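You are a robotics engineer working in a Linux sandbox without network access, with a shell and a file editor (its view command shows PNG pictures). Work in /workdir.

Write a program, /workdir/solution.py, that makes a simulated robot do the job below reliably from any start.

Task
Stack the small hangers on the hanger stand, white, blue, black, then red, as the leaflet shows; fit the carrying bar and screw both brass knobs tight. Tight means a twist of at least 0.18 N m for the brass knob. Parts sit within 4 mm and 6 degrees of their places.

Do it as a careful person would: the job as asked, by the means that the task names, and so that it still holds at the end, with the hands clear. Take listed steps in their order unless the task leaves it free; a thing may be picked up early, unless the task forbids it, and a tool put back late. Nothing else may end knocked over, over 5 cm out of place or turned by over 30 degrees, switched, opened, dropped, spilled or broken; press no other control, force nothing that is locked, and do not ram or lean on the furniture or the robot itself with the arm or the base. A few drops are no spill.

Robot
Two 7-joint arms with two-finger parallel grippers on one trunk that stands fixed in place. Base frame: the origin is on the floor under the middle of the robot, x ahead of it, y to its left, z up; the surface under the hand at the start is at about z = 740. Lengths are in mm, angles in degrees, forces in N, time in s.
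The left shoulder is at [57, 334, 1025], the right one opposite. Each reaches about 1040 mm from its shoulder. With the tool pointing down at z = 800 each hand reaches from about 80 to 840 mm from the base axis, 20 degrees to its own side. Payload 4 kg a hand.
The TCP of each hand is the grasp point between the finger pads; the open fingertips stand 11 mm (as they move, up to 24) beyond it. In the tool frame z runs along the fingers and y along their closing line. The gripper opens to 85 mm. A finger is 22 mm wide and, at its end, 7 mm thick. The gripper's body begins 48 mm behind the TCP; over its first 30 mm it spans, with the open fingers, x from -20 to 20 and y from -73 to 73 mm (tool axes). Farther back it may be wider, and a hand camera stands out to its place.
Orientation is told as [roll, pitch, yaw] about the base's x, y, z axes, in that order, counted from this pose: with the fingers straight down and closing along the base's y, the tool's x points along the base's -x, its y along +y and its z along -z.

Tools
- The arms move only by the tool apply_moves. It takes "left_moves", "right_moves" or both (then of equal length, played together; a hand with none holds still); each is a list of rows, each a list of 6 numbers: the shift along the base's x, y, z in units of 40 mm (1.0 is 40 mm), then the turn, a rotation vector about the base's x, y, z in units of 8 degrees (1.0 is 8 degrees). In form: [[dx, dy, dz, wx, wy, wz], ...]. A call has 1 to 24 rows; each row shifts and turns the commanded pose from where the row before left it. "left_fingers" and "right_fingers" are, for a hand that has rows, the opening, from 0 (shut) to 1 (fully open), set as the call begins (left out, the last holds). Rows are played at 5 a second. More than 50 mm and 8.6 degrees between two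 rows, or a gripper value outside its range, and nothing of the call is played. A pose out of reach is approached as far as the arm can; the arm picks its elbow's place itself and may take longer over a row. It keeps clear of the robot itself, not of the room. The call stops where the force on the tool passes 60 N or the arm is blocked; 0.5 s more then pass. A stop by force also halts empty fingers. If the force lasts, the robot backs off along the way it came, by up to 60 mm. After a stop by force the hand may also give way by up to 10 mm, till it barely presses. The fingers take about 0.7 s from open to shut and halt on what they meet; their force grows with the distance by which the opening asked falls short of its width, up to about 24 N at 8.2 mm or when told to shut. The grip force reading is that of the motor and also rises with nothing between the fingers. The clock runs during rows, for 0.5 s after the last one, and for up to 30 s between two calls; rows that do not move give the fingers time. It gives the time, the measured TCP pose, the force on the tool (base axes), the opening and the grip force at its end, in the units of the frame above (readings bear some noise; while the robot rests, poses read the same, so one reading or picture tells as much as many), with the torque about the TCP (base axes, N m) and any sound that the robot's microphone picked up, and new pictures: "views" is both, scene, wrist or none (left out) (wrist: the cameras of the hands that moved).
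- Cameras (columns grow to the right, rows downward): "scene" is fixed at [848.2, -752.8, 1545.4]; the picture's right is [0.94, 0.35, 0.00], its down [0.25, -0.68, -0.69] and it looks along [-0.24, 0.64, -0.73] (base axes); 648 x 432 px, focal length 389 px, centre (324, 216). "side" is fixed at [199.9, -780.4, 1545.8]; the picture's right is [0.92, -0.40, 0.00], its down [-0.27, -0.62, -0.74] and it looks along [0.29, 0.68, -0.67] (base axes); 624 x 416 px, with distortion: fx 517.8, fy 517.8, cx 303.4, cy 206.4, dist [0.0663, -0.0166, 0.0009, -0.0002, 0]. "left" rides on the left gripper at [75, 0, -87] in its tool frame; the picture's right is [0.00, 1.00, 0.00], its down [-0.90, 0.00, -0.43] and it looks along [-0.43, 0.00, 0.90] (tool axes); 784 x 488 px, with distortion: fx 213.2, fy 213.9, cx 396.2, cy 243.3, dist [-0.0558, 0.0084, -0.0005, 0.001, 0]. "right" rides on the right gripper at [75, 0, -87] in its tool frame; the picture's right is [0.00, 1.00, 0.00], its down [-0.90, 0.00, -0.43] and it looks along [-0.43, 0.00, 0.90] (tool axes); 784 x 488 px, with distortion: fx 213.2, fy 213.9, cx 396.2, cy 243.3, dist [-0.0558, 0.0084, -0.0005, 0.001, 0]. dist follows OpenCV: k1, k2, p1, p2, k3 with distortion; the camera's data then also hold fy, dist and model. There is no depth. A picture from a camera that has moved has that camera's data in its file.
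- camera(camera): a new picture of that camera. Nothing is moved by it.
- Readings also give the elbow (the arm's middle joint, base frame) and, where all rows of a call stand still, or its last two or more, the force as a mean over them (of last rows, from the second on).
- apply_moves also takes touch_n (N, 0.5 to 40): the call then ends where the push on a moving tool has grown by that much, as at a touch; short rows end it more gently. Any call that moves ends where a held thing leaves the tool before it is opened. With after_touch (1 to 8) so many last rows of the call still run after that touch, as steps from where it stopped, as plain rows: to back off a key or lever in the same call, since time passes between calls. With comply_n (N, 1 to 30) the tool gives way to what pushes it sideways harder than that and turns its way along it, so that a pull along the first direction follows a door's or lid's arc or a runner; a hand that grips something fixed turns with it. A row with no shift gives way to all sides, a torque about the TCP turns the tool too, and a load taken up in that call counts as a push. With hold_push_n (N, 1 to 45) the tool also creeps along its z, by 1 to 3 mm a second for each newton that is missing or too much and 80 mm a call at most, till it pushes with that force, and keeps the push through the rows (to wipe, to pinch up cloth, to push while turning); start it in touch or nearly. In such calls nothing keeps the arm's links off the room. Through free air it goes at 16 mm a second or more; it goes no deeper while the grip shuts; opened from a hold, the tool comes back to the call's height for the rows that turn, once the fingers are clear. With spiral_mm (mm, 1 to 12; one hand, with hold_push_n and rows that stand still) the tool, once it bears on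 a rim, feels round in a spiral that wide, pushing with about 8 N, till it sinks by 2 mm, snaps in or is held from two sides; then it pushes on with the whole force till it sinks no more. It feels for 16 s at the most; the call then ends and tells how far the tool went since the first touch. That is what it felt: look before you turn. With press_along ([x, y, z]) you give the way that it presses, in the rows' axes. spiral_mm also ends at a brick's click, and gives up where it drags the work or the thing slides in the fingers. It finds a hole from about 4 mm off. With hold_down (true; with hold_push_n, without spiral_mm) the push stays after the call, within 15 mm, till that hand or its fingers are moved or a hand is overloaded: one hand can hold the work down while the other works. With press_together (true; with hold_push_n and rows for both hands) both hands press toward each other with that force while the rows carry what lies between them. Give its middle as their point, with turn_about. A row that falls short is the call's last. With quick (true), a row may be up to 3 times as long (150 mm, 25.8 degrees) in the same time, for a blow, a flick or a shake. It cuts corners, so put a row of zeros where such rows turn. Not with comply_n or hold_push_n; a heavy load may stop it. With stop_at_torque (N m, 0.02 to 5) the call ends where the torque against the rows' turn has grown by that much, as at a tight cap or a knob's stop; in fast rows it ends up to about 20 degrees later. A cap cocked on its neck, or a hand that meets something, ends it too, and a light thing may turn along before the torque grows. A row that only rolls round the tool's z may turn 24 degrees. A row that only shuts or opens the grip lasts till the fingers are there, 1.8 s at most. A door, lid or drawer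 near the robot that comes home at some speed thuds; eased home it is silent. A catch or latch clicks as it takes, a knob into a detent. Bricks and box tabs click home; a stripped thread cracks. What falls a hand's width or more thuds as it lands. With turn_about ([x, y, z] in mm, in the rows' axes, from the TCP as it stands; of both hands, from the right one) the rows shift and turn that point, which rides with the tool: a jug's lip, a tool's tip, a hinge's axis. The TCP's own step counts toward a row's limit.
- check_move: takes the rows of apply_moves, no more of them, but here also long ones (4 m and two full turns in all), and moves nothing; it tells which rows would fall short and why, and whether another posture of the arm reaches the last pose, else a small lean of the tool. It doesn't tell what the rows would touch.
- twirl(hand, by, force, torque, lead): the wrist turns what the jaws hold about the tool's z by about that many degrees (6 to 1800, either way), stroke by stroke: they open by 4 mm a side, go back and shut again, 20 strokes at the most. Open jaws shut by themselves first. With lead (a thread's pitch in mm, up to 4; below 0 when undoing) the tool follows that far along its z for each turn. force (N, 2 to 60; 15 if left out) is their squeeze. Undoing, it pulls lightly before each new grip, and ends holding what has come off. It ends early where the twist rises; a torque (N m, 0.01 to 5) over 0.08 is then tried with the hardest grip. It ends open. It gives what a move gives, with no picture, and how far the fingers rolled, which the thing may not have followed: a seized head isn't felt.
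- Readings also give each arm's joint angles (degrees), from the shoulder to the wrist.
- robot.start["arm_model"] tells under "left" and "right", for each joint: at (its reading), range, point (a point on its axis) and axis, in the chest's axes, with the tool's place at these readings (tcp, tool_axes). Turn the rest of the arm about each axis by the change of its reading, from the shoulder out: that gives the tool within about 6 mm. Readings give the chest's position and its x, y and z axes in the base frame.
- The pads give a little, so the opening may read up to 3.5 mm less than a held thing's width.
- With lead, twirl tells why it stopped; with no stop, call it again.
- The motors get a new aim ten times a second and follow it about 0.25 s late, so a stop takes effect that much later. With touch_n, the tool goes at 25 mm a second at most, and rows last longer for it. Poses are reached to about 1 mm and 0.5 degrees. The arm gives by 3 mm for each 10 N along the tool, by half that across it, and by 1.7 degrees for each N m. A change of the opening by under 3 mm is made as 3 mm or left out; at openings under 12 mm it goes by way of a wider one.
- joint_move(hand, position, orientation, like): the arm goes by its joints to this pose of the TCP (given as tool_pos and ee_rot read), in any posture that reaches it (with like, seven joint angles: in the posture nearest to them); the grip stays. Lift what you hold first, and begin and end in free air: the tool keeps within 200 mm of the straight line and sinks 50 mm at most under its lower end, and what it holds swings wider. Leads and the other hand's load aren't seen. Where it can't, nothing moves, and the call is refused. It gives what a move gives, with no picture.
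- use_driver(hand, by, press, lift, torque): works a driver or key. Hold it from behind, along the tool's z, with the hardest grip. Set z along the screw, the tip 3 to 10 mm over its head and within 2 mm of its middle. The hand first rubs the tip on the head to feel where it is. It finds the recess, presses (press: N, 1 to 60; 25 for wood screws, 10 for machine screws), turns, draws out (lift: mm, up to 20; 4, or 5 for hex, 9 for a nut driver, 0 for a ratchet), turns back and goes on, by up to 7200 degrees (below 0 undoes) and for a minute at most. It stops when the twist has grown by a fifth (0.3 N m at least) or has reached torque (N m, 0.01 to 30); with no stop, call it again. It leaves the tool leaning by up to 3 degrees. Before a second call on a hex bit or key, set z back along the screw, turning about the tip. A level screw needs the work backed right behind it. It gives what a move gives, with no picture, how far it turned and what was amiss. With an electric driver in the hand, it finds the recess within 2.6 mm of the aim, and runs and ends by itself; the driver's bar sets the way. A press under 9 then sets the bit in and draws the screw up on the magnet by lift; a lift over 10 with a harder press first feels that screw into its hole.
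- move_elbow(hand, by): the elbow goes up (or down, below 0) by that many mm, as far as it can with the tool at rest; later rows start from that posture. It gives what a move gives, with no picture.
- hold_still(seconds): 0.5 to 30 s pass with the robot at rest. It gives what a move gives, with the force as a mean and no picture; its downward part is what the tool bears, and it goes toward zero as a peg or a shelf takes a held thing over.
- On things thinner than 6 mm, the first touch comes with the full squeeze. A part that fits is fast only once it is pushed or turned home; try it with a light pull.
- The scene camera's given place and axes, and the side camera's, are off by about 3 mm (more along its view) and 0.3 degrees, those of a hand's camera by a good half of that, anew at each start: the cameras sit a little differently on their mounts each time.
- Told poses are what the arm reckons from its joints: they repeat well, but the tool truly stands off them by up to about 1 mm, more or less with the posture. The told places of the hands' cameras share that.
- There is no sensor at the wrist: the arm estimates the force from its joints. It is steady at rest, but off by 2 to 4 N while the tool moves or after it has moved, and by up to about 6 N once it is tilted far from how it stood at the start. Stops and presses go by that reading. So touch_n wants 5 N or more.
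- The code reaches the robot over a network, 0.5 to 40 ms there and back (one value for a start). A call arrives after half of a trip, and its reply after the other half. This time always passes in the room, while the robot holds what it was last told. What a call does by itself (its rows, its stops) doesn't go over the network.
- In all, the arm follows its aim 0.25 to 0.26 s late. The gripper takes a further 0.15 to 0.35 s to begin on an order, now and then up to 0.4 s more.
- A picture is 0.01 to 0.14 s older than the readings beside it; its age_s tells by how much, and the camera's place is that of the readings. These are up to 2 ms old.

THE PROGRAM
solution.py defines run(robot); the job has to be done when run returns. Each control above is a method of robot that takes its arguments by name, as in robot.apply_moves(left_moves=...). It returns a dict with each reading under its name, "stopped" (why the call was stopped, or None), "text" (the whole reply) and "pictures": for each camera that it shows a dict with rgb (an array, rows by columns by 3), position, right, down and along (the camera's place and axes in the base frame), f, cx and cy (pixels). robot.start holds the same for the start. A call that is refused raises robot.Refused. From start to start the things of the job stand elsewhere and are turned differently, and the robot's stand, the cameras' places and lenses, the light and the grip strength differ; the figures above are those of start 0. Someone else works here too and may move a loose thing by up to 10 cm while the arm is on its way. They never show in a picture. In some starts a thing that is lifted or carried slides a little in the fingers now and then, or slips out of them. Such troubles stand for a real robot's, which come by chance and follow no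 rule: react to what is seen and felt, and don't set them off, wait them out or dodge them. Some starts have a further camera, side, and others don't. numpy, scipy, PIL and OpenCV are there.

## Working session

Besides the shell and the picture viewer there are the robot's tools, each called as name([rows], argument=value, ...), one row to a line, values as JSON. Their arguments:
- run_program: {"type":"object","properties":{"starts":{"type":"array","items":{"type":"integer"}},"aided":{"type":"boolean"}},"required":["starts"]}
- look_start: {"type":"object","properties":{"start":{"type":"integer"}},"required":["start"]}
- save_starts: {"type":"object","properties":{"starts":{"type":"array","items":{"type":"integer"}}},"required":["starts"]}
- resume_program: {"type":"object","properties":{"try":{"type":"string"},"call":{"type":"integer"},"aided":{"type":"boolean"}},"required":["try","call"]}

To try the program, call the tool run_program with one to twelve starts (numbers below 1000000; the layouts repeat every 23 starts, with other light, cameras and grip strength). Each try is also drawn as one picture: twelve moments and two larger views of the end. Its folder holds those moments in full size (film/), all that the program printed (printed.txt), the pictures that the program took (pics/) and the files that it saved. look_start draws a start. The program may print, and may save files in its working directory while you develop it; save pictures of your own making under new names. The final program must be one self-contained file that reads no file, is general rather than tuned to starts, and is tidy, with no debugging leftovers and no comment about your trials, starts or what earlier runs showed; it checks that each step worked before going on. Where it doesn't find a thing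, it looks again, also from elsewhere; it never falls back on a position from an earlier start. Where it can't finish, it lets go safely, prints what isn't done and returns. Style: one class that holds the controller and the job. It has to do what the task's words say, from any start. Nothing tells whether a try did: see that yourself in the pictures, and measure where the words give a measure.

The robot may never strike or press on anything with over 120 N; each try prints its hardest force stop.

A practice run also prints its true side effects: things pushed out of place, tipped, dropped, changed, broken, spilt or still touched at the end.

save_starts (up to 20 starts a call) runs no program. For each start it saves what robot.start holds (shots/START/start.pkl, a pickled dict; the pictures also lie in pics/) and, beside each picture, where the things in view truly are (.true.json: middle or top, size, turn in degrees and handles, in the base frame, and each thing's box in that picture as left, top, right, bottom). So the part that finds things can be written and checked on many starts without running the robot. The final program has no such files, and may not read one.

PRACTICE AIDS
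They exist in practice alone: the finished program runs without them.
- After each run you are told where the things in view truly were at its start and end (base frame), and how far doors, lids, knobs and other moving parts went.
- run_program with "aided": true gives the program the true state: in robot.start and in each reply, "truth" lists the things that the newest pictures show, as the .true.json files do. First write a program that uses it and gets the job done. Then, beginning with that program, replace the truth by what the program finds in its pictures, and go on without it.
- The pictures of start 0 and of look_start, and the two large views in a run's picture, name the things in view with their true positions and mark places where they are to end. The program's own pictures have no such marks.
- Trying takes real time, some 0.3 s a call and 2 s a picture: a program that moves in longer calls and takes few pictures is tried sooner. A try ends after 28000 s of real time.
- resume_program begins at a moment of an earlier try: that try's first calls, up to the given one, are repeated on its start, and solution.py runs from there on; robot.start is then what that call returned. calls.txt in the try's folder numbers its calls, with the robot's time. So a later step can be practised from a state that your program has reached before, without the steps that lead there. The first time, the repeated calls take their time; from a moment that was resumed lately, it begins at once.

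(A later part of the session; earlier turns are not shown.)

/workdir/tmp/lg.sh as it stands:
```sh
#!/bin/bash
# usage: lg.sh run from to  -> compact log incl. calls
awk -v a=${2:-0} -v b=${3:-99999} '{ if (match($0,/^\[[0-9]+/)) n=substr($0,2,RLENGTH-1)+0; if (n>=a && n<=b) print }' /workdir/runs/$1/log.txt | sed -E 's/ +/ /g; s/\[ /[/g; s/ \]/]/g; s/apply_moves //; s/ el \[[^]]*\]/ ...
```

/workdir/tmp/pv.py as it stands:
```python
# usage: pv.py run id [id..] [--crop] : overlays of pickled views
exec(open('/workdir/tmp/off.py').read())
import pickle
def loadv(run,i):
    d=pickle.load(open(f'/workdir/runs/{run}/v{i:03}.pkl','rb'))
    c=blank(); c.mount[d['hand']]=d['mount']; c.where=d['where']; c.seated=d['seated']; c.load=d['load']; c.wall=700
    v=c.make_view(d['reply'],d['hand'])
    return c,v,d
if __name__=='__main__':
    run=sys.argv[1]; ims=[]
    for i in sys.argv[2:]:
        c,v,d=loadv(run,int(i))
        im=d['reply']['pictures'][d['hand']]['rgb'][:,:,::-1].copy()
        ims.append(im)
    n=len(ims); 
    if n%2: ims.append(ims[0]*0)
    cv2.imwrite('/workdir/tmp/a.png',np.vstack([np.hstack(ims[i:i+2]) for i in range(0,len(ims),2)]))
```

View /workdir/tmp/a.png

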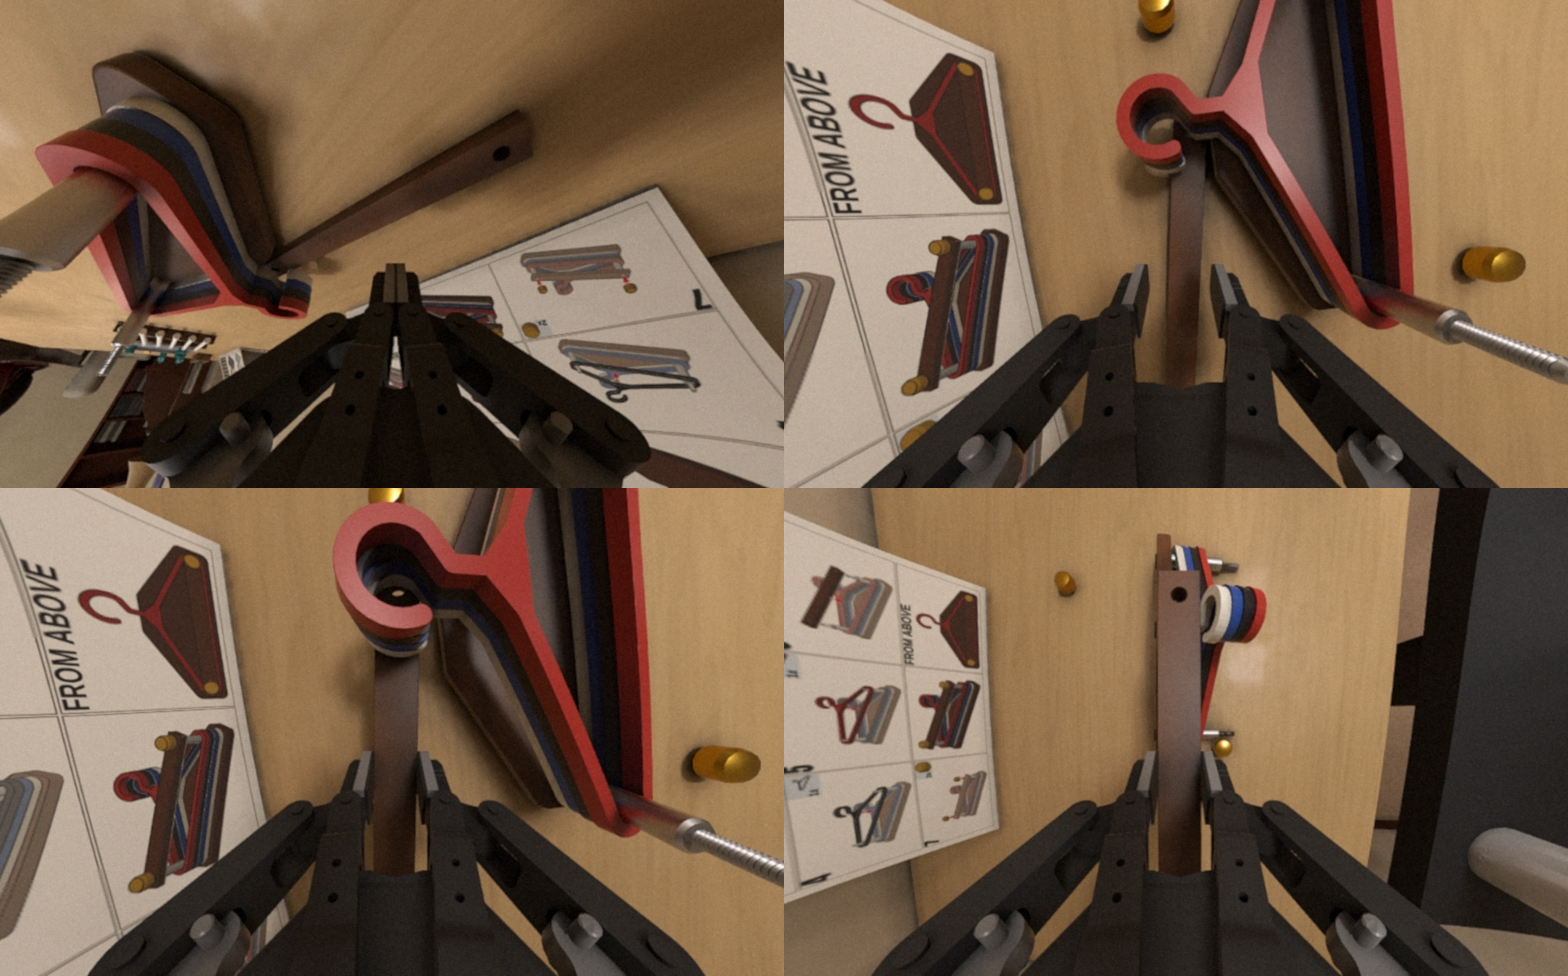

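```bash
cd /workdir; W=170 tmp/lg.sh 028_start26 135 300 | grep -v "fallen_fits\| match \|   \. \| \. left\| \. right\| \. move_el\| \. joint" | grep -v "find \(white\|blue\|black\|red\|first\|second\)" | cut -c1-170
```

```text
[135 t253] IN_SEAT red [0. 0. 50. 0. 0. 0.]
[135 t253] in_seat -> True
[135 t253] INSTALL bar
[135 t253] PICK bar left [8. 2. 30. -5. 20. 0.]
[142 t266] fit find bar [37] [811.4 138.3 740.6 0. -0. -89.5] d [-8.7 2.3 0.6 0. -0. 0.1] n101 sh0.61 
[142 t266] fit find bar [37] [811.3 143.5 740.8 0. -0. -89.7] d [-2.5 -0.7 0.8 0. -0. 0.3] n113 sh0.69 
[142 t266] PICK bar left [7.9 4.1 32. -10. 20. -0.]
[144 t270] fit find bar [38] [811.3 143.6 740.8 -0. -0. -89.8] d [-0.1 -0.1 0.8 -0. -0. -0.1] n128 sh0.76 
[144 t270] fit find bar [38] [811.3 143.1 740.5 -0. -0. -89.8] d [-14.1 -0.7 0.5 -0. -0. 0.2] n125 sh0.74 
[146 t274] LOWER left [807.1 151.5 772. -10. 20. -269.8]
[147 t276] lower -> 0.3756362117168237
[150 t281] fit measure_load bar [39] [811.2 132. 784. 0.2 0.5 90.6] d [-11.5 0.3 -0.2 0.4 0.6 -0.1] n133 sh0.69 
[150 t281] THREAD_ON left [0. 0. 95. 0. 0. 0.]
[150 t281] AIM left [0. 0. 95. 0. 0. 0.]
[155 t291] fit measure_load bar [40] [485.1 13.7 937.8 0.1 -0.4 -87.8] d [-1. 0.1 -0.4 -0. -0.4 0.3] n179 sh0.92 
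[155 t291] fit find stand [40] [570.2 136.3 740.1 0. 0. -88.1] d [-0.4 -0.2 0.1 0. 0. -0.2] n159 sh0.81 
[155 t291] fit find stand [40] [570.2 136.3 740.1 0. 0. -88.] d [-1.2 1.3 0.1 0. 0. -1.] n159 sh0.81 
[157 t295] fit measure_load bar [41] [570.9 137.5 872.6 0.2 -0.2 -87.7] d [-1.1 -0. -0.3 -0.1 -0.5 0.1] n138 sh0.70 
[157 t295] fit aim stand [41] [569.6 136.5 739.9 -0. 0. -88.2] d [-0.2 -0.6 -0.1 -0. 0. -0.2] n39 sh0.94 
[157 t295] fit aim stand [40, 41] [570.1 136.4 740. -0. 0. -88.1] d [-0.1 -0.1 -0. -0. 0. -0.1] n193 sh0.81 
[159 t298] LOWER left [574.7 114.7 885.4 -10.3 20.2 -88.5] 2
[160 t301] lower -> -0.17325044719746074
[161 t301] fit measure_load bar [42] [570.6 136.6 852.2 0. 0.1 -88.1] d [0. -0. -0. -0. -0. 0.1] n130 sh0.67 
[161 t301] LOWER left [575.2 114.8 860.3 -10.2 20.4 -88.5] 2.5
[162 t305] lower -> 7.669761319703866
[162 t305] thread_on -> True
[164 t308] CONFIRM left bar [0. 0. 95. 0. 0. 0.]
[165 t309] IN_SEAT bar [0. 0. 95. 0. 0. 0.]
[165 t309] in_seat -> False
[167 t311] fit find stand [44] [569.7 135.3 740. 0. 0. -88.3] d [1.1 -0.5 0. 0. 0. -0.2] n41 sh0.88 
[167 t311] fit find stand [44] [569.8 135.3 740. 0. 0. -88.2] d [2.6 -2.3 -0. 0. 0. -1.2] n41 sh0.88 
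[167 t311] IN_SEAT bar [0. 0. 95. 0. 0. 0.]
[167 t311] in_seat -> False
[169 t313] fit find stand [45] [570.2 136.3 738.7 0. 0. -88.] d [0.1 0.1 -1.3 0. 0. 0.1] n66 sh0.91 
[169 t313] fit find stand [45] [570.3 136.3 738.8 0. 0. -88.] d [-1.4 -1.7 -1.2 0. 0. -1.] n67 sh0.91 
[169 t313] IN_SEAT bar [0. 0. 95. 0. 0. 0.]
[169 t313] in_seat -> False
[169 t313] TROUBLE the bar is not seen in its place ['install', 'mount_flat', 'confirm']
[169 t313] FREE_HANDS
[177 t324] SURVEY
[197 t361] fit find stand [46, 47, 48, 49] [570.4 134.8 739.5 -0. 0. -87.8] d [1.4 0.1 -0.5 -0. 0. 0.2] n286 sh0.61 
[197 t361] fit find stand [46, 47, 48, 49] [570.4 134.8 739.5 -0. 0. -87.8] d [0.2 1.4 -0.5 -0. 0. -0.8] n286 sh0.61 
[197 t361] fit find bar [46, 47, 48, 49] [198.5 306.2 740. 0. -0. -90.1] d [2.8 -4.5 0. 0. -0. -0.1] n46 sh0.49 
[197 t361] INSTALL bar
[197 t361] RELAY bar
[197 t361] TROUBLE the bar cannot be reached ['install', 'fetch', 'relay']
[197 t361] FREE_HANDS
[203 t398] SURVEY
[223 t435] fit find stand [50, 51, 52, 53] [570.4 135. 739.3 -0. 0. -87.8] d [-0.2 -0.1 -0.7 -0. 0. 0.] n281 sh0.60 
[223 t435] fit find stand [50, 51, 52, 53] [570.4 135. 739.3 -0. 0. -87.8] d [0.1 1.3 -0.7 -0. 0. -0.8] n281 sh0.60 
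[223 t435] fit find bar [50, 51, 52, 53] [198.3 318.6 740.1 0. 0. -90.2] d [-0.6 -4.7 0.1 0. 0. -0.2] n45 sh0.47 
[223 t435] INSTALL bar
[223 t435] RELAY bar
[223 t435] TROUBLE the bar cannot be reached ['install', 'fetch', 'relay']
[223 t435] FREE_HANDS
[229 t472] SURVEY
[248 t507] fit find stand [54, 55, 56, 57] [570.3 135.5 739.4 -0. 0. -87.9] d [-0.5 -0.2 -0.6 -0. 0. -0.1] n280 sh0.60 
[248 t507] fit find stand [54, 55, 56, 57] [570.3 135.4 739.4 -0. 0. -87.9] d [-0.4 1.3 -0.6 -0. 0. -0.9] n279 sh0.60 
[248 t507] fit find bar [54, 55, 56, 57] [198.6 320.9 740.1 0. -0. -90.1] d [0.1 -4.4 0.1 0. -0. -0.1] n45 sh0.47 
[248 t507] INSTALL bar
[248 t507] PICK bar left [-59.1 2. 29.2 -5. -10. 0.]
[251 t524] fit find bar [58] [553.7 166.2 749. 3.6 -4.7 -89.4] d [-9.4 0.6 0.8 -0. -0. -0.] n5 sh0.07 
[251 t524] TROUBLE the bar is not where it was ['install', 'fetch', 'pick', 'pick', 'locate']
[251 t524] FREE_HANDS
[258 t536] SURVEY
[278 t573] fit find stand [59, 60, 61, 62] [571.7 136.5 739.6 0. 0. -87.2] d [-1. 1.5 -0.4 0. 0. 0.7] n110 sh0.24 
[278 t573] fit find stand [59, 60, 61, 62] [591.7 120.4 740.9 0.1 -0. -77.4] d [2.9 1.2 0.9 0.1 -0. 0.6] n305 sh0.68 
[278 t573] fit find bar [59, 60, 61, 62] [198.9 313.9 740. 0. -0. -90.1] d [1.1 -4.1 0. 0. -0. -0.1] n45 sh0.47 
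[278 t573] INSTALL bar
[278 t573] PICK bar left [8. 0. 27.8 0. 20. 0.]
[281 t588] fit find bar [63] [599. 120.9 855.8 -21.4 0.2 -74.6] d [0. 2.3 1.1 -0. 0.6 -1.7] n122 sh0.84 
[281 t588] fit find bar [63] [549. 155.5 740. 0. 0. -74.6] d [-0.1 -2.1 0. 0. 0. 0.4] n49 sh0.83 
[283 t592] LOWER left [606.7 131.3 881.8 22.6 18.4 -247.]
[284 t594] lower -> 0.5203603685098415
[287 t599] fit measure_load bar [64] [598.4 122. 901. 21.3 0.9 105.8] d [1.6 0. -0.1 -0.1 1.1 0.1] n143 sh0.79 
[287 t599] THREAD_ON left [0. 0. 95. 0. 0. 180.]
[287 t599] AIM left [0. 0. 95. 0. 0. 180.]
[289 t602] fit measure_load bar [65] [477.7 218.4 937.3 0.5 0.4 102.9] d [0.5 0.1 0. 0. 0.4 0.] n163 sh0.88 
[289 t602] fit find stand [65] [593.3 120. 740.3 0. -0. -77.5] d [0.7 1.5 0.3 0. -0. -0.1] n144 sh0.74 
[289 t602] fit find stand [65] [593.3 120. 740.3 0.1 -0. -77.5] d [0. 0.3 0.3 0.1 -0. 0.5] n142 sh0.73 
[291 t606] fit measure_load bar [66] [593. 120.3 873.5 -0.1 -0.2 102.3] d [-0.1 0. 0. -0. -0.1 0.] n127 sh0.69 
[291 t606] fit aim stand [66] [592.7 119.7 739.9 -0. -0. -77.4] d [0.2 -0.5 -0.1 -0. -0. 0.1] n28 sh0.98 
[291 t606] fit aim stand [65, 66] [593.2 119.8 740.1 0. -0. -77.4] d [0.2 -0.1 0.1 0. -0. 0.1] n172 sh0.77 
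[293 t609] LOWER left [592.2 125. 880.5 0.1 18.6 -257.6] 2
[294 t611] lower -> 9.294929378978281
[295 t612] fit measure_load bar [67] [592.5 119.1 861.4 -0.2 -0.1 102.5] d [-0.3 0. 0. -0. -0.4 0.1] n123 sh0.67 
[296 t614] thread_on -> False
[296 t614] THREAD_ON left [0. 0. 95. 0. 0. 180.]
[296 t614] AIM left [0. 0. 95. 0. 0. 180.]
[298 t617] fit measure_load bar [68] [479.1 217.9 937.8 0. -0.3 102.8] d [0.1 -0. 0.1 -0. 0. 0.] n162 sh0.88 
[298 t617] fit find stand [68] [593.1 120. 740.1 0.1 -0. -77.6] d [-0.1 0.1 0.1 0.1 -0. -0.1] n145 sh0.73 
[298 t617] fit find stand [68] [593.2 120. 740.3 0.1 -0. -77.6] d [0. 0.2 0.3 0.1 -0. 0.4] n146 sh0.75 
[300 t621] fit measure_load bar [69] [593.4 119.8 872.5 0. 0. 102.3] d [-0. -0. 0.1 -0.1 -0.1 -0.] n129 sh0.71 
[300 t621] fit aim stand [69] [592.8 119.8 739.9 -0. -0. -77.5] d [0.2 -0.3 -0.1 -0. -0. 0.1] n29 sh0.97 
[300 t621] fit aim stand [68, 69] [593.2 120. 740.2 0.1 -0. -77.5] d [0.1 0.1 0.2 0.1 -0. 0.] n175 sh0.77 
[300 t621] MISS [-0. -0.5 26.3 -0.1 0.3 -0.3] [np.False_, np.False_] next [1.5 0. 0. 0. 0. 0.]
```

```bash
cd /workdir; W=170 tmp/lg.sh 028_start23 160 300 | grep -v "fallen_fits\| match \|   \. \| \. left\| \. right\| \. move_el\| \. joint" | grep -v "find \(white\|blue\|black\|red\|first\|second\)" | grep -v "fit find stand\|fit aim\|LOWER" | cut -c1-170
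```

```text
[160 t291] lower -> -0.3238457380704176
[161 t292] fit measure_load red [40] [551.7 122.2 814.3 0. 0. -167.6] d [-0.2 0.2 -0.3 -0. -0.4 -0.1] n308 sh0.84 
[162 t296] lower -> 8.343477706066892
[162 t296] thread_on -> True
[164 t299] CONFIRM right red [0. 0. 50. 0. 0. 0.]
[165 t300] IN_SEAT red [0. 0. 50. 0. 0. 0.]
[165 t300] in_seat -> True
[165 t300] INSTALL bar
[165 t300] PICK bar right [11. -2. 30.1 5. 28. 0.]
[168 t305] fit find bar [42] [789.6 -23.6 740. 0. -0. -90.4] d [-0.2 -0.1 -0. 0. -0. 0.] n90 sh0.57 
[168 t305] fit find bar [42] [789.6 -23.5 739.9 0. -0. -90.4] d [2.5 -4.4 -0.1 0. -0. -0.4] n91 sh0.58 
[171 t310] lower -> -0.9005477035087779
[174 t315] fit measure_load bar [43] [789.9 -23.7 785. 0.2 -0.3 -91.] d [-0.1 -0.1 0.2 0.1 -0.2 -0.4] n128 sh0.87 
[174 t315] THREAD_ON right [0. 0. 95. 0. 0. 0.]
[174 t315] AIM right [0. 0. 95. 0. 0. 0.]
[179 t325] fit measure_load bar [44] [413.1 182. 897.9 0.1 0.1 -168.8] d [1.2 -0. -0.2 0. 0.2 -1.4] n146 sh0.96 
[181 t328] fit measure_load bar [45] [551.3 122.5 872.9 -0.1 0.1 -167.7] d [-0.2 0. -0.1 0. -0.1 -0.] n93 sh0.61 
[184 t333] lower -> 10.43583732457762
[185 t334] fit measure_load bar [46] [550.9 121.5 862. 0.4 -0.2 -167.8] d [-0.2 -0. -0. 0.1 -0.1 -0.1] n80 sh0.53 
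[186 t336] thread_on -> False
[186 t336] THREAD_ON right [0. 0. 95. 0. 0. 0.]
[186 t336] AIM right [0. 0. 95. 0. 0. 0.]
[188 t339] fit measure_load bar [47] [412.1 180.2 898.7 -0.1 0.4 -167.5] d [0.7 -0. -0.1 0.1 0.4 0.] n146 sh0.97 
[190 t343] fit measure_load bar [48] [548.4 121.7 871.5 -0. -1.7 -168.1] d [2.7 0.2 -0.4 -0. -1.9 -0.5] n79 sh0.54 
[190 t343] MISS [-0.7 -0.1 27.4 0.3 -0. -0.1] [np.False_, np.False_] next [1. 0. 0. 0. 0. 0.]
[193 t347] lower -> 13.765518687621807
[194 t348] fit measure_load bar [49] [552.6 122.5 865.6 0.2 -0.9 -167.6] d [-1.9 -0. -0.1 0. -0.9 -0.1] n80 sh0.55 
[195 t350] thread_on -> False
[195 t350] THREAD_ON right [0. 0. 95. 0. 0. 0.]
[195 t350] AIM right [0. 0. 95. 0. 0. 0.]
[197 t353] fit measure_load bar [50] [411.3 179.2 897.8 0.1 0.1 -167.6] d [0. -0.1 -0.3 -0. 0.2 -0.1] n141 sh0.95 
[199 t358] fit measure_load bar [51] [551.6 123. 873. -0. -0.3 -168.1] d [-0.6 0.2 -0.1 0.1 -0.3 0.1] n85 sh0.58 
[199 t358] MISS [0.5 -0.1 30.8 0.2 0.1 -0.] [np.False_, np.False_] next [2. 0. 0. 0. 0. 0.]
[202 t363] lower -> -0.31118341626051915
[203 t364] fit measure_load bar [52] [547. 122. 851.3 0.3 -1.9 -167.5] d [2.4 -0.3 -0.4 -0.1 -2. 0.6] n64 sh0.46 
[204 t367] lower -> 12.012324438431392
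[205 t368] lower -> 12.012324438431392
[206 t371] thread_on -> False
[206 t371] THREAD_ON right [0. 0. 95. 0. 0. 0.]
[206 t371] AIM right [0. 0. 95. 0. 0. 0.]
[208 t374] fit measure_load bar [53] [414.3 183.1 897.9 -0.1 0.1 -168.3] d [-1.1 0.1 -0.3 0. 0.2 -0.3] n135 sh0.96 
[210 t377] fit measure_load bar [54] [552.1 123.5 873.2 0. -0.4 -168.3] d [-1. 0.1 -0.1 0.1 -0.5 0.] n74 sh0.54 
[210 t377] MISS [1.8 0.6 16.7 0.4 0.1 0.1] [np.False_, np.False_] next [-2. 0. 0. 0. 0. 0.]
[213 t382] lower -> 12.53300926992597
[214 t383] fit measure_load bar [55] [552.8 123.8 864.5 0. -0.5 -168.] d [0.3 0.1 -0.2 0. -0.6 0.] n76 sh0.55 
[215 t385] thread_on -> False
[215 t385] THREAD_ON right [0. 0. 95. 0. 0. 0.]
[215 t385] AIM right [0. 0. 95. 0. 0. 0.]
[217 t388] fit measure_load bar [56] [411.9 181.9 897.3 -0.1 0. -168.2] d [0.1 -0.1 -0.3 -0. 0.1 -0.1] n134 sh0.96 
[219 t392] fit measure_load bar [57] [551.2 123.7 873.1 -0. -0.3 -168.1] d [-0.7 0.2 -0.1 0.1 -0.3 0.1] n74 sh0.55 
[219 t392] MISS [-2.2 -0.5 29.5 0. 0. 0.] [np.False_, np.False_] next [-0.5 1.5 0. 0. 0. 0.]
[222 t397] lower -> 11.89737568974897
[223 t397] fit measure_load bar [58] [551.2 122.2 863.9 0.2 -0.5 -168.2] d [0.7 -0.1 -0.2 0. -0.8 -0.1] n75 sh0.56 
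[224 t400] thread_on -> False
[224 t400] THREAD_ON right [0. 0. 95. 0. 0. 0.]
[224 t400] AIM right [0. 0. 95. 0. 0. 0.]
[226 t403] fit measure_load bar [59] [412.8 182.1 897.8 0.2 -0.4 -168.3] d [-0.1 -0.1 -0.2 -0. 0.1 -0.1] n133 sh0.97 
[228 t406] fit measure_load bar [60] [549.5 124.8 872.6 -0.3 -0.9 -169.2] d [0.6 0. -0.2 0. -1.1 -0.4] n66 sh0.49 
[228 t406] MISS [-0.9 1.2 29. 0.2 0.3 0.1] [np.False_, np.False_] next [1. -1.5 0. 0. 0. 0.]
[231 t411] lower -> 12.60680357842648
[232 t412] fit measure_load bar [61] [549.6 126.7 864.5 -0.3 -0.7 -168.8] d [0.1 -0.1 -0.2 0. -0.9 -0.1] n63 sh0.49 
[233 t414] thread_on -> False
[233 t414] TROUBLE the bar does not go over the posts ['install', 'mount_flat']
[233 t414] FREE_HANDS
[234 t415] PUT_DOWN right [620. -200. 740. 0. 0. 146.2]
[239 t423] fit measure_load bar [62] [619.7 -200. 785.1 0.1 -0.1 146.] d [-0.3 -0.1 -0.2 0. -0.1 -0.] n122 sh0.94 
[241 t427] lower -> 5.060937650914411
[244 t430] fit find bar [63] [618.8 -198. 745. 0.2 -0.1 146.5] d [2.2 -0.9 0.4 0. 0. 0.1] n112 sh0.81 
[244 t430] fit find bar [63] [640.7 -212.7 740.5 -0. 0. -33.5] d [-2.8 -1.7 0.5 -0. 0. 2.5] n103 sh0.70 
[249 t440] SURVEY
[267 t473] fit find bar [64, 65, 66, 67] [620.3 -201.7 740.3 -0. -0. -33.9] d [-1.9 -2.1 0.3 -0. -0. -0.9] n246 sh0.86 
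[267 t473] INSTALL bar
[267 t473] PICK bar right [-20.9 0. 27.1 0. 10. 0.]
[270 t483] fit find bar [68] [621.2 -201. 740.6 0. -0. -33.9] d [0.4 1. 0.6 0. -0. 0.1] n123 sh0.70 
[270 t483] fit find bar [68] [621.2 -201. 740.6 0. -0. -33.9] d [-1.5 -1. 0.6 0. -0. -0.9] n123 sh0.70 
[273 t489] lower -> 0.046887849876952714
[276 t493] fit measure_load bar [69] [620.8 -201.3 785. 0.3 0.2 146.1] d [-0.2 0. 0.1 0. 0.3 0.1] n170 sh0.96 
[276 t493] THREAD_ON right [0. 0. 95. 0. 0. 0.]
[276 t493] AIM right [0. 0. 95. 0. 0. 0.]
[279 t498] fit measure_load bar [70] [452.1 7.9 938.1 0.1 -0.6 -167.6] d [-0.1 0.1 0.2 0. -0.3 -0.] n130 sh0.73 
[281 t502] fit measure_load bar [71] [551.1 121. 873.2 -0.1 -0.1 -167.1] d [0.1 0. 0.1 0. 0. 0.] n123 sh0.69 
[284 t508] lower -> -0.2970262459487003
[285 t508] fit measure_load bar [72] [551.1 122.5 852.2 0.1 -0.4 -167.5] d [0. -0.1 0.3 0.1 -0.3 -0.1] n104 sh0.60 
[286 t512] lower -> 8.862562520006804
[286 t512] thread_on -> True
[288 t515] CONFIRM right bar [0. 0. 95. 0. 0. 0.]
[289 t516] IN_SEAT bar [0. 0. 95. 0. 0. 0.]
[289 t516] in_seat -> True
[289 t516] INSTALL first knob
[289 t516] SET_UPRIGHT first knob
[289 t516] EXAMINE first knob
[300 t535] PICK first knob left [0. 0. 27. 0. 0. 0.]
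```

```bash
cd /workdir; python3 tmp/pv.py 028_start26 43 44 45 47 58 63; cp tmp/a.png tmp/b.png; python3 tmp/pv.py 028_start23 44 45 46 52
```

```text
(no output)
```

View /workdir/tmp/b.png

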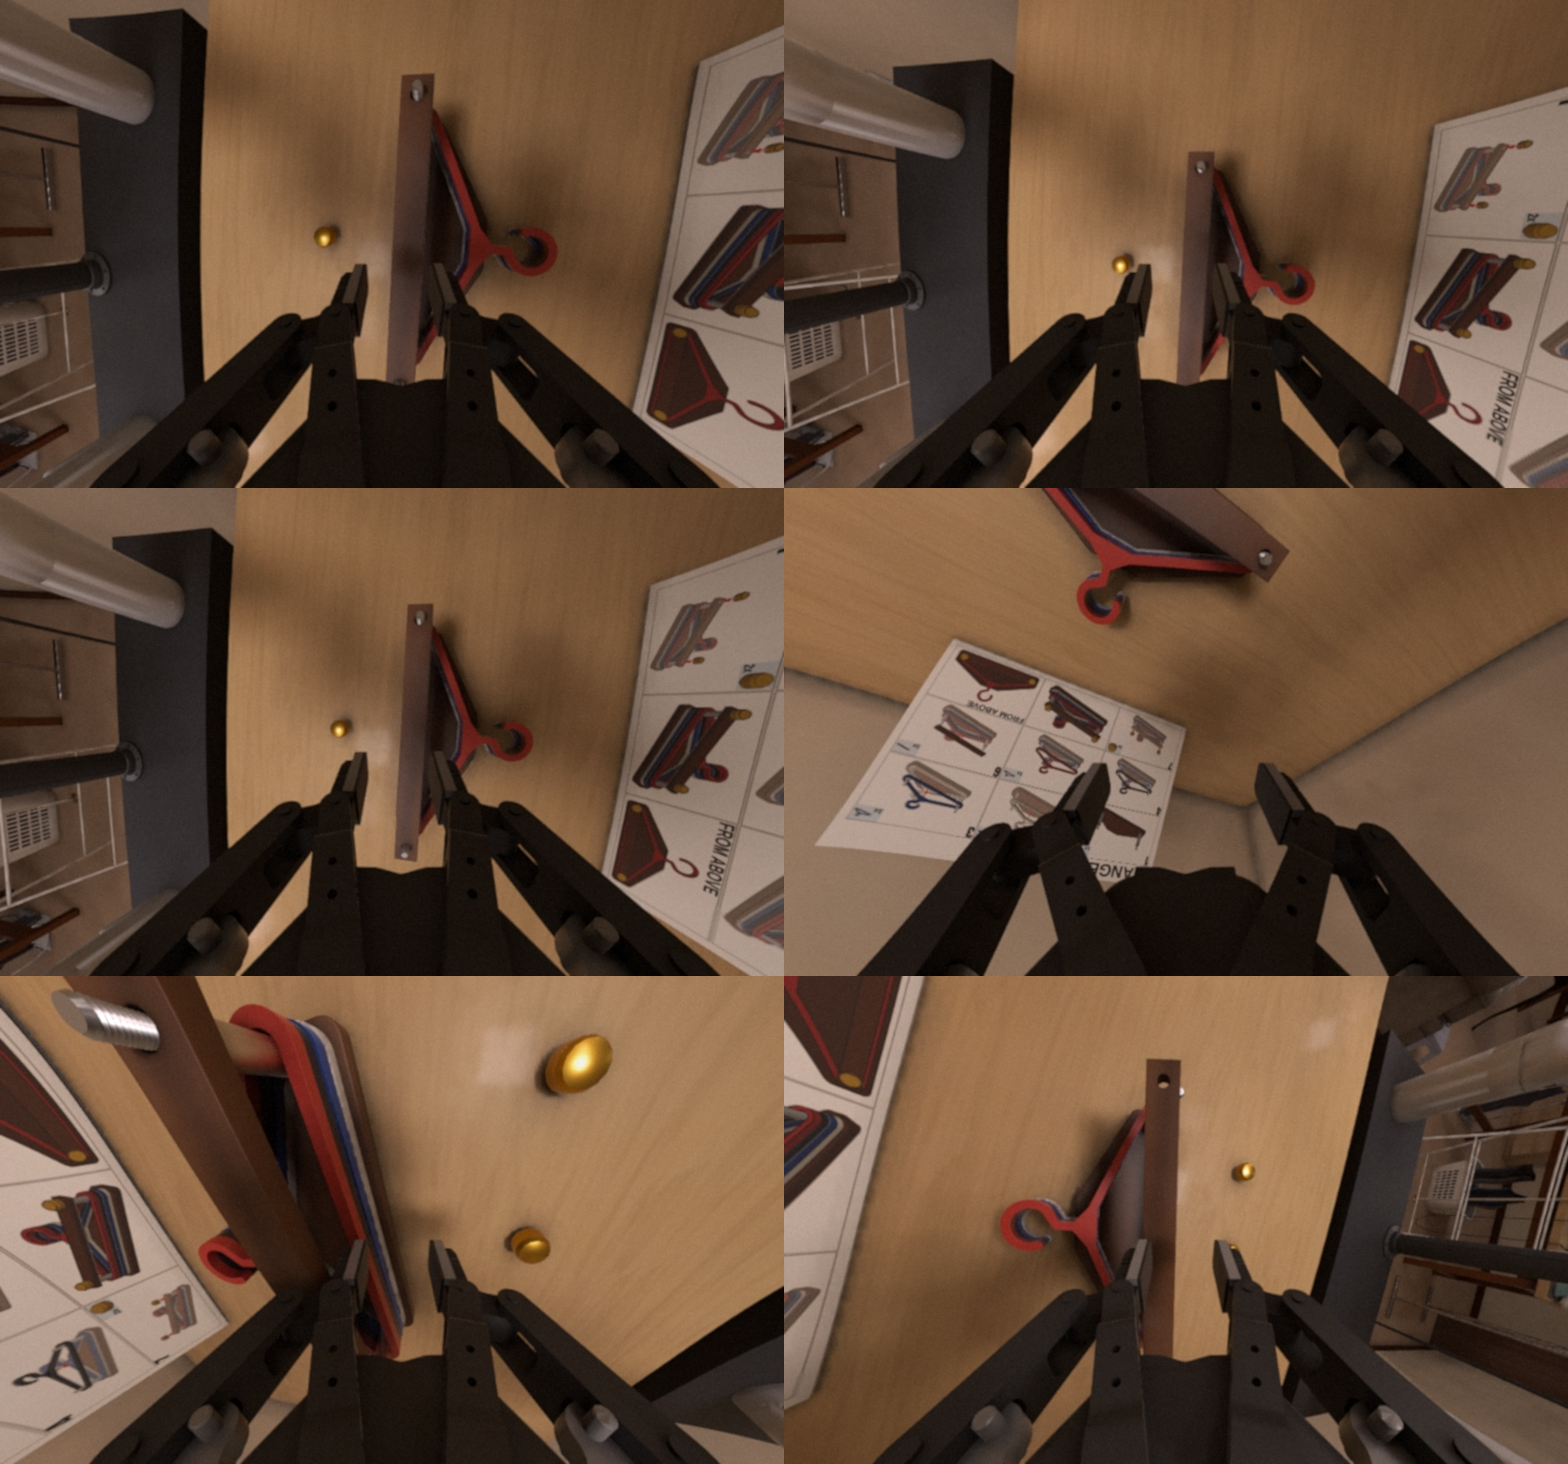

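View /workdir/tmp/a.png

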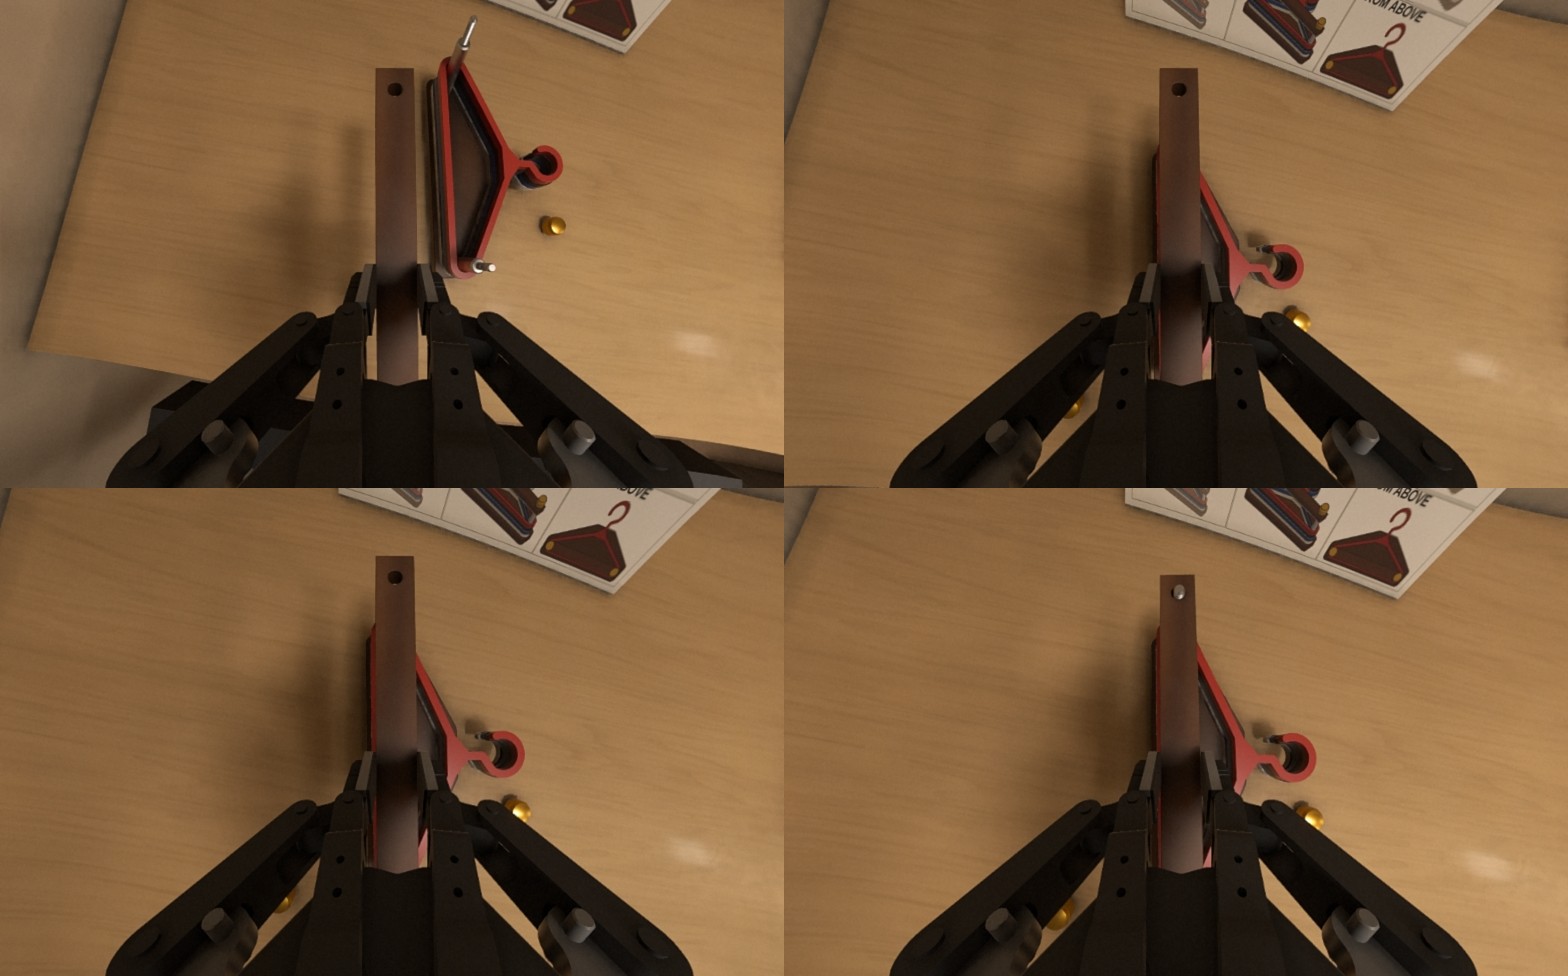

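```bash
cd /workdir; W=190 tmp/lg.sh 028_start32 16 24 | tail -20; echo; W=190 tmp/lg.sh 028_start32 48 56 | grep "white\|PICK"; echo; W=190 tmp/lg.sh 028_start31 322 334 | grep -v " match "; for s in 23 24 25 26 27 28 29 30 31 32 33 34; do echo $s $(grep -c MISS runs/028_start$s/log.txt) $(grep "thread_on -> False\|INSTALL" runs/028_start$s/log.txt | awk '{print ($3=="INSTALL")?$4:"X"}' | tr '\n' ' '); done
```

```text
[16 t31] . left 3 [289.2 470.8 1080.5 0.1 0. -169.8] F [0. -0.2 1.1] Tz 0.07 gap 30.4 0.2 q7 19.5 20 
[17 t34] . right 8 [449.2 -390.5 945.1 0.1 -0.1 121.2] F [0. 1. 0.7] Tz 0.18 gap 29.7 0.0 q7 -52.9 -51 
[18 t36] . right 8 [607.5 -299.5 810.9 0.3 0. 72.1] F [0.5 -0.1 0.3] Tz 0.06 gap 29.7 0.0 q7 -107.0 -111 
[19 t37] . right 1 [607.5 -300. 811.7 0.2 0. 72.2] F [0.1 0. 0.6] Tz 0.05 gap 29.7 0.1 q7 -106.9 -111 
[19 t37] match hanger [596. -297. 740. 0. 0. 72.] 0.81
[19 t37] fit find white [9] [596. -298.9 740.9 -0. 0.1 72.1] d [-2.2 -1.5 0.9 -0. 0.1 -0.1] n385 sh0.93 
[19 t37] fit find white [9] [596. -298.9 740.9 -0. 0.1 72.1] d [-1.8 -0.6 0.9 -0. 0.1 0.1] n385 sh0.93 
[20 t38] . right 3 [608. -302.8 794.6 -0.4 0.1 72.3] F [0.4 0.1 0.4] Tz 0.18 gap 29.7 0.0 q7 -106.6 -111 
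[21 t39] . right 2 [608.5 -303.1 791.5 0.3 0. 72.3] F [0.5 0.5 1.3] Tz 0.15 gap 29.7 0.1 q7 -107.3 -111 
[21 t39] LOWER right [608.4 -302.9 765.5 0. 0. -287.9]
[22 t41] . right 8 [608.1 -303.6 765.5 0. -0.3 72.2] F [0.4 0.7 1.1] Tz 0.24 gap 29.7 0.1 q7 -106.8 -111 
[22 t41] lower -> 0.0
[23 t44] . right 5 [608.1 -303.6 765.6 0. -0.3 71.7] F [-0.1 0.2 1.1] Tz 0.2 gap 0.0 30.3 q7 -107.2 -111 
[23 t44] TROUBLE the fingers did not close on the white ['install', 'fetch', 'pick', 'pick']
[23 t44] FREE_HANDS
[24 t45] . right 5 [608.9 -303.2 765.8 0. -0.3 71.7] F [0.2 0.3 1.1] Tz 0.17 gap 28.1 0.1 q7 -107.2 -111 

[48 t88] fit find white [10, 11, 12, 13] [578.6 -241.4 741.7 -0.1 0.1 71.2] d [1.7 -0. 1.7 -0.1 0.1 -0.8] n572 sh0.87 
[48 t88] INSTALL white
[48 t88] PICK white right [0. -13. 25.5 0. 0. 180.]
[51 t98] fit find white [14] [580.1 -240.9 740.9 -0. -0.1 71.3] d [0.9 -1.3 0.9 -0. -0.1 0.1] n387 sh0.93 
[51 t98] fit find white [14] [580.1 -240.9 740.9 -0. -0.1 71.3] d [2.6 -1.3 0.9 -0. -0.1 -0.7] n387 sh0.93 

[322 t774] . left 2 [703.7 86.7 894.6 0.3 0. 137.5] F [-1.1 -1.7 -0.4] Tz -0.07 gap 26.9 27.2 q7 21.4 22 
[323 t775] . left 2 [703.4 86.3 891.8 -0.2 0.1 137.5] F [-0.9 -1.3 0.3] Tz -0.11 gap 26.9 27.1 q7 21.2 21 
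[323 t775] LOWER left [703.9 86.4 879.1 0. -0. -222.4] 1.5
[324 t777] . left 10 [703.6 86.6 890.9 -0.2 0. 137.5] F [-1.1 -1.2 1.5] Tz -0.06 gap 26.9 26.7 q7 21.2 21 stopped in row 6 (left hand): the force on the tool changed by as much as was asked;
[324 t777] lower -> 11.804345804537206
[324 t777] MISS [-1.2 -1. 15.8 -0.2 0. -0.1] [False] next [2. -0.5 0. 0. 0. 0.]
[325 t778] . left 2 [701. 87.9 894.7 0.3 -0.1 137.5] F [-0.3 -1.9 1.9] Tz -0.11 gap 26.9 27.0 q7 21.4 22 
[326 t778] . left 2 [700.3 88.4 891.3 -0.2 0. 137.5] F [0.1 -1.8 2.3] Tz 0.11 gap 26.9 26.9 q7 21.2 22 
[326 t778] LOWER left [700.9 88.4 879.1 0. -0. -222.4] 1.5
[327 t780] . left 10 [701.1 88.9 890.9 -0.2 0. 137.5] F [-0.6 -1.7 3.5] Tz 0.07 gap 26.9 27.1 q7 21.2 22 stopped in row 6 (left hand): the force on the tool changed by as much as was asked; 
[327 t780] lower -> 11.804345003636854
[328 t781] . left 2 [700.9 89. 904.4 -0.2 0. 137.5] F [-0.5 -2.2 0.7] Tz -0.11 gap 26.9 27.0 q7 21.3 22 
[329 t782] . left 5 [670.8 114.8 903.7 0.3 0. 137.9] F [-1.6 -1.7 0.7] Tz -0.1 gap 26.9 26.5 q7 21.7 23 
[330 t783] . left 1 [670.8 114.6 903.7 0.3 0. 137.9] F [-1.4 -1.7 0.9] Tz -0.1 gap 26.9 27.4 q7 21.7 23 
[330 t783] fit measure_load second knob [72] [670.7 114.3 872.8 0.3 0.1 137.9] d [0. -0. -3.8 0. 0. 0.] n41 sh0.81 
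[330 t783] fit find_stud stud [72] [700.2 84.6 848. -0. -0. 137.6] d [-1.4 2.7 -0. -0. -0. 0.] n12 sh0.40 
[330 t783] AIM left [122. 0. 108. 0. 0. 135.]
[331 t785] . left 3 [687.7 161.3 929.2 -0.3 0. 137.4] F [-0.3 -1.4 0.9] Tz -0.15 gap 26.9 26.5 q7 26.4 27 
[332 t786] . left 1 [687.5 161.1 928.8 -0.2 0. 137.4] F [-0.3 -1.4 0.9] Tz -0.16 gap 26.9 26.8 q7 26.4 27 
[332 t786] fit measure_load second knob [73] [687.6 161.1 898.4 -0.2 0. 137.4] d [0.1 -0. 0.5 -0. -0. 0.] n50 sh0.98 
[332 t786] fit find stand [73] [578.9 86.8 740. -0. -0. 2.3] d [0. 4.7 0. -0. -0. -0.3] n37 sh0.67 
[332 t786] fit find stand [73] [581.5 85.7 739.9 -0. 0. -1.4] d [-2.1 7.8 -0.1 -0. 0. -4.4] n29 sh0.50 
[332 t786] TROUBLE the stand is not where it was ['install', 'mount_knob', 'start_knob', 'start_knob', 'aim']
[332 t786] FREE_HANDS
[333 t787] . left 1 [687.4 161.4 928.4 -0.2 0. 137.4] F [-0.3 -1.4 0.9] Tz -0.15 gap 26.9 26.4 q7 26.4 27 
[333 t787] PUT_DOWN left [580. -40. 740. 0. 0. 137.4]
[334 t789] . left 8 [607.4 9.9 926.8 0.2 -0.1 137.5] F [-0.1 -1.7 1.1] Tz -0.08 gap 26.9 26.8 q7 11.1 12 
23 5 white blue black black red bar X X X X X X bar first second
24 0 white blue black red bar first second
25 0 white blue black red bar first second
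26 1 white blue black red bar bar bar bar bar X first second
27 0 white blue black red bar bar first second
28 0 white blue black red bar first second
29 0 white blue black red bar first second second
30 0 white white blue black red bar
31 9 white white blue black red red bar X X X first second second
32 0 white white blue black red bar first second
33 0 white blue black red bar first second
34 0 white blue black red bar bar first second
```

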